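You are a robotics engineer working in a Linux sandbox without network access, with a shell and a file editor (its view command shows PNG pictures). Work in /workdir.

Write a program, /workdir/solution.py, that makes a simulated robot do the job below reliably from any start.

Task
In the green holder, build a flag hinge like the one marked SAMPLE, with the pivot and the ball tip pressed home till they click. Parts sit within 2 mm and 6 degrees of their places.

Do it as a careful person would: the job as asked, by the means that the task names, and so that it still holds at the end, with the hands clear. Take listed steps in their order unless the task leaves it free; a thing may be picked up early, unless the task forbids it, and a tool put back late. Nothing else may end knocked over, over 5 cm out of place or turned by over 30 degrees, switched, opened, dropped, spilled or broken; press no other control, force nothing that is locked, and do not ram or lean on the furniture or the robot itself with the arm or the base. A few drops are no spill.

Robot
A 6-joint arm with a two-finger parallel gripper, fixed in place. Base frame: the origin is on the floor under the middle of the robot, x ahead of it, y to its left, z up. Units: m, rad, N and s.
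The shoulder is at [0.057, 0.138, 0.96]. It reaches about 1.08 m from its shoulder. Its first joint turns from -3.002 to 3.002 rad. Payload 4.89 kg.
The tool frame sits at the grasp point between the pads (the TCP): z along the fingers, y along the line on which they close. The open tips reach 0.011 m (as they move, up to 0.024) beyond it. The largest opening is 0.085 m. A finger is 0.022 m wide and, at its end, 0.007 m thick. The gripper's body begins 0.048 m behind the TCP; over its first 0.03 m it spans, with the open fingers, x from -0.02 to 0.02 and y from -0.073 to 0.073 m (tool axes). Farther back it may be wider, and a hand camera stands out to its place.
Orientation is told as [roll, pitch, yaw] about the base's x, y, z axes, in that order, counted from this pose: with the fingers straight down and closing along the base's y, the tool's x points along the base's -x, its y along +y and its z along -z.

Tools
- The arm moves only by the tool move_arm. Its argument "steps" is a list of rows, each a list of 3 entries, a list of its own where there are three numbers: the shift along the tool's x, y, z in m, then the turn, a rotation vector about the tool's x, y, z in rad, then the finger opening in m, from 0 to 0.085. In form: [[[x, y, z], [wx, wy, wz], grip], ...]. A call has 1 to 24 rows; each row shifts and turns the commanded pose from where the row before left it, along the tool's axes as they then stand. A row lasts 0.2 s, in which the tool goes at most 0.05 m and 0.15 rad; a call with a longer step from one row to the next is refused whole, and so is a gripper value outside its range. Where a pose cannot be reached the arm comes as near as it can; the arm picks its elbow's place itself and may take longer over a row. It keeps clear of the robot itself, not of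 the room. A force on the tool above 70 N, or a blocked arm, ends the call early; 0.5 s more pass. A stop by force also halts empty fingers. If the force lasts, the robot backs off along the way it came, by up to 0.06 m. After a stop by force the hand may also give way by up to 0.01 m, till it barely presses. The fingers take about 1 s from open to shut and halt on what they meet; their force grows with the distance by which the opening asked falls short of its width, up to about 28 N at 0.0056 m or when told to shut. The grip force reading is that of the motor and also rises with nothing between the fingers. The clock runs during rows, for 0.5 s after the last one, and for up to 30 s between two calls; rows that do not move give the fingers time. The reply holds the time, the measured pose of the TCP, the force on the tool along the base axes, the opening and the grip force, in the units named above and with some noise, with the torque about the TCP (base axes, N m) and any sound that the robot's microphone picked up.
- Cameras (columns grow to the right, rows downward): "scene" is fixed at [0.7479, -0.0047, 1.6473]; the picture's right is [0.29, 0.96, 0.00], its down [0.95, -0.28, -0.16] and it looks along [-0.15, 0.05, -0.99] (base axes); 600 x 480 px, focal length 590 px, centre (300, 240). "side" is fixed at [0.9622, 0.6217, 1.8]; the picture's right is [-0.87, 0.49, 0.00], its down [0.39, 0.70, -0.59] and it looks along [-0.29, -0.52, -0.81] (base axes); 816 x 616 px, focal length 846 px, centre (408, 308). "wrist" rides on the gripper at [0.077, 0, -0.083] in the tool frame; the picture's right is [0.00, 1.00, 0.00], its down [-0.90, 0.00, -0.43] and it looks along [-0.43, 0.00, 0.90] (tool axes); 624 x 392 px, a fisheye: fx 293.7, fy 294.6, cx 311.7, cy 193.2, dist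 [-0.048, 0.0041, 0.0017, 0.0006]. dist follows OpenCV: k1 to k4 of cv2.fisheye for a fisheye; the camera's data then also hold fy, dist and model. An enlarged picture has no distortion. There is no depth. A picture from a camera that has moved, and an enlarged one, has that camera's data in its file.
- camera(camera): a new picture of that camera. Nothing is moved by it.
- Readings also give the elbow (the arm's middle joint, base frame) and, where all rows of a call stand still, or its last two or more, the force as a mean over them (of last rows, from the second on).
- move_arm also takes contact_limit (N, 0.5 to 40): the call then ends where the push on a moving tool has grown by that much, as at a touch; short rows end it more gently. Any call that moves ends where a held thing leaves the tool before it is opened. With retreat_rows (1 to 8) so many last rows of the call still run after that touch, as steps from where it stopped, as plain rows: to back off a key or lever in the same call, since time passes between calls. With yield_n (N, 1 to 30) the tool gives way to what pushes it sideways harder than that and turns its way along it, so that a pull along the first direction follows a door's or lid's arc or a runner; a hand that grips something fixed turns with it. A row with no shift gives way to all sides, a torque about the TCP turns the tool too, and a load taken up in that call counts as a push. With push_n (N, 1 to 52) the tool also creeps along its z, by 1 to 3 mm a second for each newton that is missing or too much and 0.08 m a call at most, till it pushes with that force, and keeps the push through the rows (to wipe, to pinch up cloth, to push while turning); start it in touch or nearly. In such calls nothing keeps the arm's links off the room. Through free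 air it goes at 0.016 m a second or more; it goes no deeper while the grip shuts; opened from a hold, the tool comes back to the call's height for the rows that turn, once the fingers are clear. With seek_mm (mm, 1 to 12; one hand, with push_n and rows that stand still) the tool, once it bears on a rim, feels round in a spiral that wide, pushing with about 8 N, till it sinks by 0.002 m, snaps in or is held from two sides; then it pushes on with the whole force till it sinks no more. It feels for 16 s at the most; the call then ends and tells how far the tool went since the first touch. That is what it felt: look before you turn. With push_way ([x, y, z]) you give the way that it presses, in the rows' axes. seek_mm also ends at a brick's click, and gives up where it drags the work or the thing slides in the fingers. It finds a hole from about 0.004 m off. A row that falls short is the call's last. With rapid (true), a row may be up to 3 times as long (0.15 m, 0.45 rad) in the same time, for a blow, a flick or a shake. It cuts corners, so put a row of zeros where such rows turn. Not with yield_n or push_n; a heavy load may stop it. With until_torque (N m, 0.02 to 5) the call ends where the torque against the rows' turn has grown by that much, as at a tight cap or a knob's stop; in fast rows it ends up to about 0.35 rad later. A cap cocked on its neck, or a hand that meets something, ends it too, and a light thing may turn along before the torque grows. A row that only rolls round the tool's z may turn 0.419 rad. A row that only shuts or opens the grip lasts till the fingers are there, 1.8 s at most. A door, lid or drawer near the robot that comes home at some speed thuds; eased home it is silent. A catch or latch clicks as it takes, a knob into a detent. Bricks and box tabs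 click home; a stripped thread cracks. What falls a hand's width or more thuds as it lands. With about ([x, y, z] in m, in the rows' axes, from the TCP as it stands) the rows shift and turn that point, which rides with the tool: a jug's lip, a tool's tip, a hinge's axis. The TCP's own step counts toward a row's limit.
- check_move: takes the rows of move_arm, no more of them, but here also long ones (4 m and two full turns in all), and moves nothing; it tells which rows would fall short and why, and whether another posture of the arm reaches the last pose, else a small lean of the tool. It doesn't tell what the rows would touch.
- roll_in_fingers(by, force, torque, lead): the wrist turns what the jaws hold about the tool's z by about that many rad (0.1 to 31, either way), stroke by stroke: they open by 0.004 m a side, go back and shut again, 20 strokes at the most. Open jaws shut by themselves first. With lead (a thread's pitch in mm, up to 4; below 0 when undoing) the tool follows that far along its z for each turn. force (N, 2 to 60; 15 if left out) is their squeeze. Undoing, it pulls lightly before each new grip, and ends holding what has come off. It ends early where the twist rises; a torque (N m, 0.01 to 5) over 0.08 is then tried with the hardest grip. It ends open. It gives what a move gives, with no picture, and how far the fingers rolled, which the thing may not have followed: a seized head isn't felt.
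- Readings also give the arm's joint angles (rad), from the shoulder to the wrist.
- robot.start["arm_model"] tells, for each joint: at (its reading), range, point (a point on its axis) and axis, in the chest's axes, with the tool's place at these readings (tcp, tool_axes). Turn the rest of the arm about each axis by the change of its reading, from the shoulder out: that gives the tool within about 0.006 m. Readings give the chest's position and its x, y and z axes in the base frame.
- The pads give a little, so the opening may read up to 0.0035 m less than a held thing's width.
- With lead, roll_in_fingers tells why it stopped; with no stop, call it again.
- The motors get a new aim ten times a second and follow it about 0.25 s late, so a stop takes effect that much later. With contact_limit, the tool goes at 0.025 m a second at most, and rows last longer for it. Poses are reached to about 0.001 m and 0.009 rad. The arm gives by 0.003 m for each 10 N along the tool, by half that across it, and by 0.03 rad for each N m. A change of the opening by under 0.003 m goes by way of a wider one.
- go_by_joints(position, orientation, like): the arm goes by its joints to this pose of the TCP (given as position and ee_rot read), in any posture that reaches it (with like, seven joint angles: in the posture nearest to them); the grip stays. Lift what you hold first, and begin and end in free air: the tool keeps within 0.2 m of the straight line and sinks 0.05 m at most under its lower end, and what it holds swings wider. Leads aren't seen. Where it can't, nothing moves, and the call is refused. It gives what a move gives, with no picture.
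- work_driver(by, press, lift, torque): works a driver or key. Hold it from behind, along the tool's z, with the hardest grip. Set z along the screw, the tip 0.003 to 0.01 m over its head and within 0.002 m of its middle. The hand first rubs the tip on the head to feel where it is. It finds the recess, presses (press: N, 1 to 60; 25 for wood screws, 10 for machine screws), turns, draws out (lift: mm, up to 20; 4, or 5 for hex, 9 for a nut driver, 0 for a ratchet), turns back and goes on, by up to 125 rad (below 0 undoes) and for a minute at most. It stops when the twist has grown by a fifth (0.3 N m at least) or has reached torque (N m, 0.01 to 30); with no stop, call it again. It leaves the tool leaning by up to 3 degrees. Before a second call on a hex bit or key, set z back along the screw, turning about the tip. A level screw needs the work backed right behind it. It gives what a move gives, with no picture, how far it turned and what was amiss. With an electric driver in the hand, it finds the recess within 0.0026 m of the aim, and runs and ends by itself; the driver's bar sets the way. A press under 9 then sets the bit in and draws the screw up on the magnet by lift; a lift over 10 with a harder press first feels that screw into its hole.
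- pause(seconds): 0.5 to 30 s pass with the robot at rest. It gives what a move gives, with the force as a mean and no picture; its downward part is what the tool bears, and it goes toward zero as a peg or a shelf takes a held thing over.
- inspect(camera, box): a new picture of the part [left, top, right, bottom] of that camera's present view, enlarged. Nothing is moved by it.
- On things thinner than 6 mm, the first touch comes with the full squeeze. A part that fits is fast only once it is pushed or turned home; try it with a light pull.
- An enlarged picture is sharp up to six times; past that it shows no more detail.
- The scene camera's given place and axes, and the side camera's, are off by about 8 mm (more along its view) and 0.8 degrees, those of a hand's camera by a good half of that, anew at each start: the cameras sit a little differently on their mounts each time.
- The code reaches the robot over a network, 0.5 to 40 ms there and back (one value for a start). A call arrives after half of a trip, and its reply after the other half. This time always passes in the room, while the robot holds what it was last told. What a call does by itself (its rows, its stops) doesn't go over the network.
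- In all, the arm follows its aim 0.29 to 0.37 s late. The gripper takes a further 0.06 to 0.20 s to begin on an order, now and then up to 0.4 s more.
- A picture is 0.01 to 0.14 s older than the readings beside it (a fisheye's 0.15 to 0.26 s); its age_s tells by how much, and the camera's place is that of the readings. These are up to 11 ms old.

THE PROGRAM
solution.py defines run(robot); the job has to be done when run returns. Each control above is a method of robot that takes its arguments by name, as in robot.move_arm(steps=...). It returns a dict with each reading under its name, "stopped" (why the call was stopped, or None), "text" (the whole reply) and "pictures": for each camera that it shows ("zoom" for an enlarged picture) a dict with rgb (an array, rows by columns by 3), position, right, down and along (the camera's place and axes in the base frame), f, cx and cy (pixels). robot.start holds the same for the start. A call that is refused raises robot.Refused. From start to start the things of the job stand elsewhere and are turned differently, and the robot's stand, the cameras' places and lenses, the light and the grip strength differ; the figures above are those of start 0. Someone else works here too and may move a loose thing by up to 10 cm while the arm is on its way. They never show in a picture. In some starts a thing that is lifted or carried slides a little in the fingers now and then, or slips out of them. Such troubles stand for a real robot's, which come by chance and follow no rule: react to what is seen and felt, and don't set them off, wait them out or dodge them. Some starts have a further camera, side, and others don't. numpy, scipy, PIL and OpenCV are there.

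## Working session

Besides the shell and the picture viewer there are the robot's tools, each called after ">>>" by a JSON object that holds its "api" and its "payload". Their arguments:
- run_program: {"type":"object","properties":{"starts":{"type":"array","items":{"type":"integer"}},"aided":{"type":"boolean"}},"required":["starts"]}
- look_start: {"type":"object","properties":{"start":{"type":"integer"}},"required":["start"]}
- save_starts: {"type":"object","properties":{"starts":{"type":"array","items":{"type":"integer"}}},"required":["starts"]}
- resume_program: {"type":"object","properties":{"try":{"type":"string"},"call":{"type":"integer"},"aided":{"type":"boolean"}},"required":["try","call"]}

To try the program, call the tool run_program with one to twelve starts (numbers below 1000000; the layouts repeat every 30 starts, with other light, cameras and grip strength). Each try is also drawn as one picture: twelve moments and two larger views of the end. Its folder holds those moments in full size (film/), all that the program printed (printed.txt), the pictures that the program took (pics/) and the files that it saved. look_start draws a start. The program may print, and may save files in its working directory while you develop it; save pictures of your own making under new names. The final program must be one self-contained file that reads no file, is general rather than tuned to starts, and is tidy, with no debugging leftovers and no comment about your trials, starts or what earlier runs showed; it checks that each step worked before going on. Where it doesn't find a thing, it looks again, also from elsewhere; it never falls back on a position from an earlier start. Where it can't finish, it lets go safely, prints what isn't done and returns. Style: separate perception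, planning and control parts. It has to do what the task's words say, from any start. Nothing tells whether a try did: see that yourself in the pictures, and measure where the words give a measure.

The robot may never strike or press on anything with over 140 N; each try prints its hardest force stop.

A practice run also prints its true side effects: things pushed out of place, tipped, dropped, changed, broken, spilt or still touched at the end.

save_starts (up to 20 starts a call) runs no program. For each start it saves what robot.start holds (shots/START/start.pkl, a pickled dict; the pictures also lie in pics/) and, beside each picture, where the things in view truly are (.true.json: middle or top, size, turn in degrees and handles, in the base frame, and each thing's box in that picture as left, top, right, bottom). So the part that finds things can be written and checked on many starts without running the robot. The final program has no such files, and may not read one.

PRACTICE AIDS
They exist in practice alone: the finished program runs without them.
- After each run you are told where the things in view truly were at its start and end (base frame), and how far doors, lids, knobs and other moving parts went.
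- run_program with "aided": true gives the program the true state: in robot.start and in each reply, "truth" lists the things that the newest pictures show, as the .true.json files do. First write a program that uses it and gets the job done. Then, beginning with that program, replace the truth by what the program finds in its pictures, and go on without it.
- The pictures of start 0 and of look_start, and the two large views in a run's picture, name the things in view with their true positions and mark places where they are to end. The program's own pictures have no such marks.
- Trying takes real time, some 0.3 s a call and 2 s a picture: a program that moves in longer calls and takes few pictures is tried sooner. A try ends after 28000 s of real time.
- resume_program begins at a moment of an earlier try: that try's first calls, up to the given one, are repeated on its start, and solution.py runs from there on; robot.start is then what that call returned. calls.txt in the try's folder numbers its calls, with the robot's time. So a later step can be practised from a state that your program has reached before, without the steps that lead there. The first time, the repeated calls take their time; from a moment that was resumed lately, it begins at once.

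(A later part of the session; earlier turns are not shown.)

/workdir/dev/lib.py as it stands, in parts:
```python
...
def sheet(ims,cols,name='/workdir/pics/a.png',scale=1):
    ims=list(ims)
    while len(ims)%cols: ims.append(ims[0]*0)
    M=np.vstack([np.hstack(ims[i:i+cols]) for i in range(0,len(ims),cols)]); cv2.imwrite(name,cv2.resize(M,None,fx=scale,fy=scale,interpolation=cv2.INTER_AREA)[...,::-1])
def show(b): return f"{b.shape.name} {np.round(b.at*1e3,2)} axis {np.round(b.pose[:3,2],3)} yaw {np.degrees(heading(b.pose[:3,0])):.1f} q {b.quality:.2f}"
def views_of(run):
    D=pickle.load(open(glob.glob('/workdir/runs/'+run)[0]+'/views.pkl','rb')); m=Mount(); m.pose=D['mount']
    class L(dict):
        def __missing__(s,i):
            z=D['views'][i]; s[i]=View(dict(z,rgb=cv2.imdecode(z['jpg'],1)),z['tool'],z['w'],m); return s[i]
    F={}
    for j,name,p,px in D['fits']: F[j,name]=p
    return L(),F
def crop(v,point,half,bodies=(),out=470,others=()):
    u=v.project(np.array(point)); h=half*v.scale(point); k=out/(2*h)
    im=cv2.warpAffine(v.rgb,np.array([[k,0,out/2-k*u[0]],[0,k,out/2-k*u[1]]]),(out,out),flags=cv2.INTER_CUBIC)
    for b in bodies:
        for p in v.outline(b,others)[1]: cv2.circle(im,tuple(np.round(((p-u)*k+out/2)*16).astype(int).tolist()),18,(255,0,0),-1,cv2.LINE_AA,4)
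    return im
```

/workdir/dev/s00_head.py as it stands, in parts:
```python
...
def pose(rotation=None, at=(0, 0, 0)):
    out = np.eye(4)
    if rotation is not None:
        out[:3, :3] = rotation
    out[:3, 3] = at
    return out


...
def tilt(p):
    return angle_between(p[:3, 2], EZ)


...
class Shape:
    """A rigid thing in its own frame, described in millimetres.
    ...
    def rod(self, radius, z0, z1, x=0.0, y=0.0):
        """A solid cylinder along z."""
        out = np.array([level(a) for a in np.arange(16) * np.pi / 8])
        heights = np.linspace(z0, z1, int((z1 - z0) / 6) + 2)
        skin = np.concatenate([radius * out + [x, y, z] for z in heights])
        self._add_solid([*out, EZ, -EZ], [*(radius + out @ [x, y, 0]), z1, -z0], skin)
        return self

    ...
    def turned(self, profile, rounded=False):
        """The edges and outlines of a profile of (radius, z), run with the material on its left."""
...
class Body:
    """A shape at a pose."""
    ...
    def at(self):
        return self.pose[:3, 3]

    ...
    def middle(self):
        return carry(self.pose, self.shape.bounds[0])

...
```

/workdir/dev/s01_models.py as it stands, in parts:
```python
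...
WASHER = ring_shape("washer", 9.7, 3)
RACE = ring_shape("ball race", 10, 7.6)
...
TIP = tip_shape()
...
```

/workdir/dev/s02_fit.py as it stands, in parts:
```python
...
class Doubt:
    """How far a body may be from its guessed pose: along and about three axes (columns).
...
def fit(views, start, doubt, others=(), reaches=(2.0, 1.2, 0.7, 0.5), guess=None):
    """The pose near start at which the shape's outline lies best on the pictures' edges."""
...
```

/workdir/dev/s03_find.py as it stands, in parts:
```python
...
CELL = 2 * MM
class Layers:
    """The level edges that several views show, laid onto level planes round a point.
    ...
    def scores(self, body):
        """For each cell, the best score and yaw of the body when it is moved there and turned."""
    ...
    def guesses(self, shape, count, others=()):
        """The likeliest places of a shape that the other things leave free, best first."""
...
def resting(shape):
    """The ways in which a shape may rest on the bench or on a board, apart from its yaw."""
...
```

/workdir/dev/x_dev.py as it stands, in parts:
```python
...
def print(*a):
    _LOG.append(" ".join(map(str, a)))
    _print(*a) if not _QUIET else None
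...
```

```bash
cd /workdir; cat > dev/t7.py <<'EOF'
exec(open('/workdir/dev/lib.py').read())
V,F=views_of('010_start0'); views=[V[i] for i in range(8,13)]
tip=Body(TIP,pose(None,[.7487,.158,.760]))
b=fit(views,tip,Doubt(.005,.05),reaches=(4,3,2,1.5)); print(show(b))
Ly=Layers(views,np.array([.8,.08,.7495]),np.array([.28,.55]))
for st in resting(TIP):
    s,y=Ly.scores(st); c=np.round((b.middle[:2]-Ly.corner)/CELL).astype(int)
    print(np.round(st.at*1e3), s[c[1]-2:c[1]+3,c[0]-2:c[0]+3].max(), s.max())
for g in Ly.guesses(TIP,14):
    r=fit(views,g,Doubt(.005,.1),reaches=(4,3,2,1.5)); print(np.round(g.middle*1e3),round(g.quality,2),round(tilt(g.pose),1),show(r))
sheet([crop(v,b.middle,.03,bb,out=350) for bb in ([],[b]) for v in views[1:]],4)
EOF
python dev/t7.py
```

```text
ball tip [748.63 157.05 760.36] axis [0.01 0.01 1.  ] yaw -0.0 q 0.75
[-0. -0.  0.] 0.3153501400560224 0.584873949579832
[-0. -0. 10.] 0.33165266106442576 0.6271708683473389
[-0. 15. 10.] 0.3157983193277311 0.49014005602240895
[-0. 15. 20.] 0.3276750700280112 0.5087394957983193
[690. 130. 775.] 0.63 0.0 ball tip [690.23 130.58 761.58] axis [-0.062 -0.077  0.995] yaw 13.6 q 0.61
[702. 222. 775.] 0.61 0.0 ball tip [704.03 219.85 762.41] axis [-0.19   0.119  0.975] yaw -3.5 q 0.75
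[696. 176. 775.] 0.6 0.0 ball tip [696.21 176.5  759.68] axis [-0.029 -0.037  0.999] yaw -1.4 q 0.69
[970. -82. 770.] 0.43 1.6 ball tip [956.58 -84.64 764.04] axis [0.944 0.104 0.312] yaw 95.6 q 0.41
[728. -74. 775.] 0.38 0.0 ball tip [724.2  -73.66 752.09] axis [0.125 0.025 0.992] yaw -3.3 q 0.45
[864. 116. 760.] 0.36 1.6 ball tip [879.23 115.59 759.13] axis [-0.996  0.081 -0.047] yaw -94.6 q 0.38
[984.  30. 770.] 0.35 1.6 ball tip [965.64  31.38 774.82] axis [ 0.986 -0.026  0.165] yaw 86.9 q 0.32
[854.  18. 760.] 0.34 1.6 ball tip [835.6   17.92 768.47] axis [ 1.     0.008 -0.014] yaw 90.5 q 0.28
[998.  30. 770.] 0.34 1.6 ball tip [1009.89   30.18  774.87] axis [-0.996  0.086 -0.006] yaw -94.9 q 0.35
[ 740. -380.  760.] 0.33 1.6 ball tip [ 731.5  -390.32  758.04] axis [0.677 0.735 0.042] yaw 137.4 q 0.41
[748. 156. 775.] 0.33 0.0 ball tip [748.63 157.04 760.36] axis [0.01  0.011 1.   ] yaw 0.3 q 0.75
[ 748. -402.  760.] 0.33 1.6 ball tip [ 763.36 -403.26  759.64] axis [-0.997  0.07  -0.041] yaw -94.0 q 0.36
[ 750. -452.  760.] 0.32 1.6 ball tip [ 736.14 -454.    754.75] axis [ 0.999 -0.044  0.003] yaw 87.5 q 0.42
[692. 238. 760.] 0.32 1.6 ball tip [676.54 238.92 756.96] axis [ 0.994 -0.087  0.071] yaw 85.4 q 0.51
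```

View /workdir/pics/a.png

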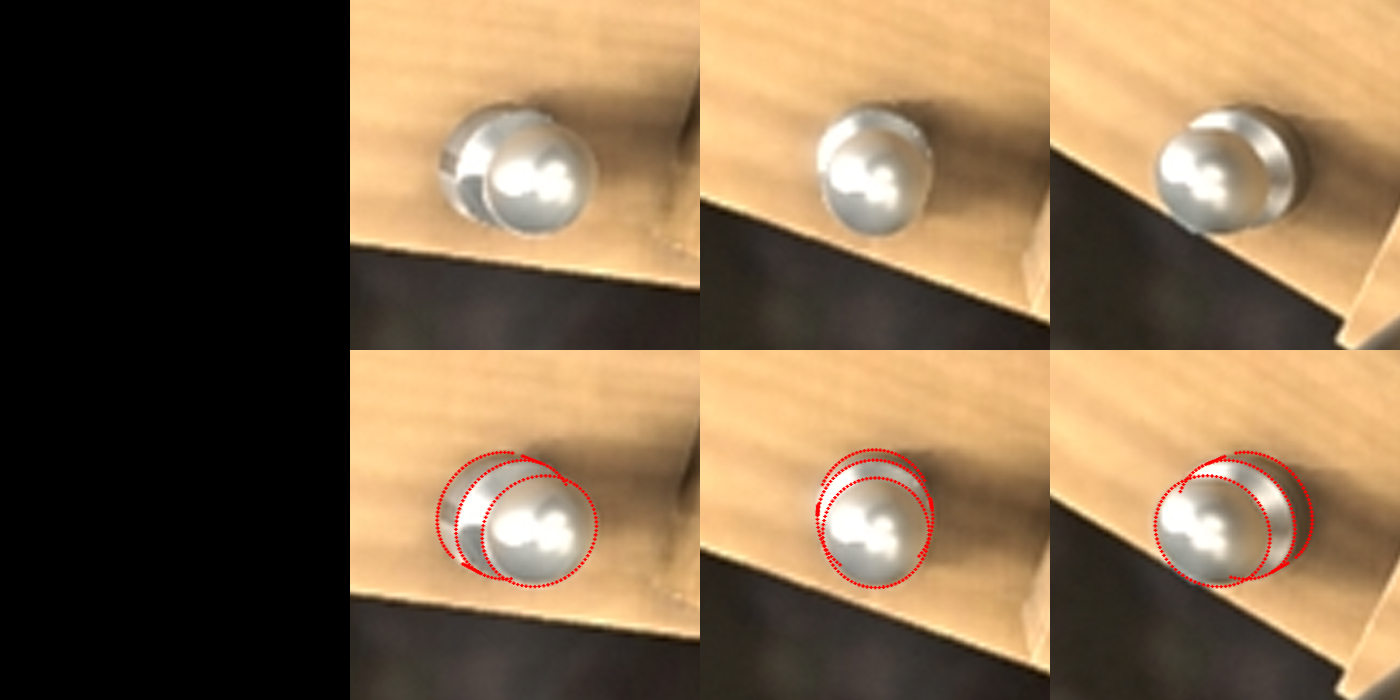

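```bash
cd /workdir; cat > dev/t8.py <<'EOF'
exec(open('/workdir/dev/lib.py').read())
V,F=views_of('010_start0')
def ring(name,R,h,rt,ri,c=0.3):
    prof=[(5.25,1),(ri,0),(R,0),(R,h),(ri,h),(5.25,h-1)]
    return Shape(name,1.0).turned(prof).rod(R,0,h)
for R in (9.7,9.85,10):
  for ri in (5.8,6.0,6.25):
    s=ring('w',R,3,0,ri); out=[]
    for ids,z in (([23,24],770),([33,34],770),([27],804),([37],815)):
        b=fit([V[i] for i in ids],Body(s,F[ids[-1],'washer']),Doubt(.003,.05)); out.append(f"{b.at[2]*1e3-z:5.1f} t{tilt(b.pose):.3f} q{b.quality:.2f}")
    print(R,ri,*out,sep=' | ')
sheet([crop(V[i],F[i,n][:3,3],.018,bb) for i,n in ((24,'washer'),(29,'ball race'),(37,'washer')) for bb in ([],)]+[crop(V[i],F[i,n.name][:3,3],.018,[Body(n,F[i,n.name])]) for i,n in ((24,WASHER),(29,RACE),(37,WASHER))],3)
EOF
python dev/t8.py
```

```text
9.7 | 5.8 |   2.0 t0.039 q0.98 |   1.8 t0.030 q0.97 |   0.8 t0.038 q0.73 |   1.7 t0.063 q0.80
9.7 | 6.0 |   1.1 t0.030 q0.91 |   0.7 t0.019 q0.88 |   0.2 t0.036 q0.74 |   1.6 t0.070 q0.80
9.7 | 6.25 |   1.8 t0.038 q0.74 |   1.6 t0.029 q0.72 |  -1.3 t0.035 q0.67 |   1.7 t0.065 q0.64
9.85 | 5.8 |   1.2 t0.054 q0.98 |   0.9 t0.046 q0.97 |  -2.0 t0.040 q0.73 |  -0.6 t0.064 q0.81
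9.85 | 6.0 |   0.2 t0.048 q0.97 |  -0.4 t0.034 q0.93 |  -2.6 t0.043 q0.76 |  -1.4 t0.068 q0.80
9.85 | 6.25 |   0.1 t0.048 q0.77 |  -0.2 t0.038 q0.78 |  -2.8 t0.032 q0.63 |  -1.0 t0.071 q0.65
10 | 5.8 |  -0.2 t0.061 q0.95 |  -0.4 t0.056 q0.94 |  -5.0 t0.020 q0.73 |  -3.0 t0.052 q0.80
10 | 6.0 |  -0.8 t0.060 q0.94 |  -1.5 t0.048 q0.93 |  -5.1 t0.047 q0.73 |  -3.9 t0.069 q0.81
10 | 6.25 |  -0.9 t0.064 q0.77 |  -2.0 t0.043 q0.79 |  -5.2 t0.054 q0.71 |  -3.7 t0.077 q0.72
```

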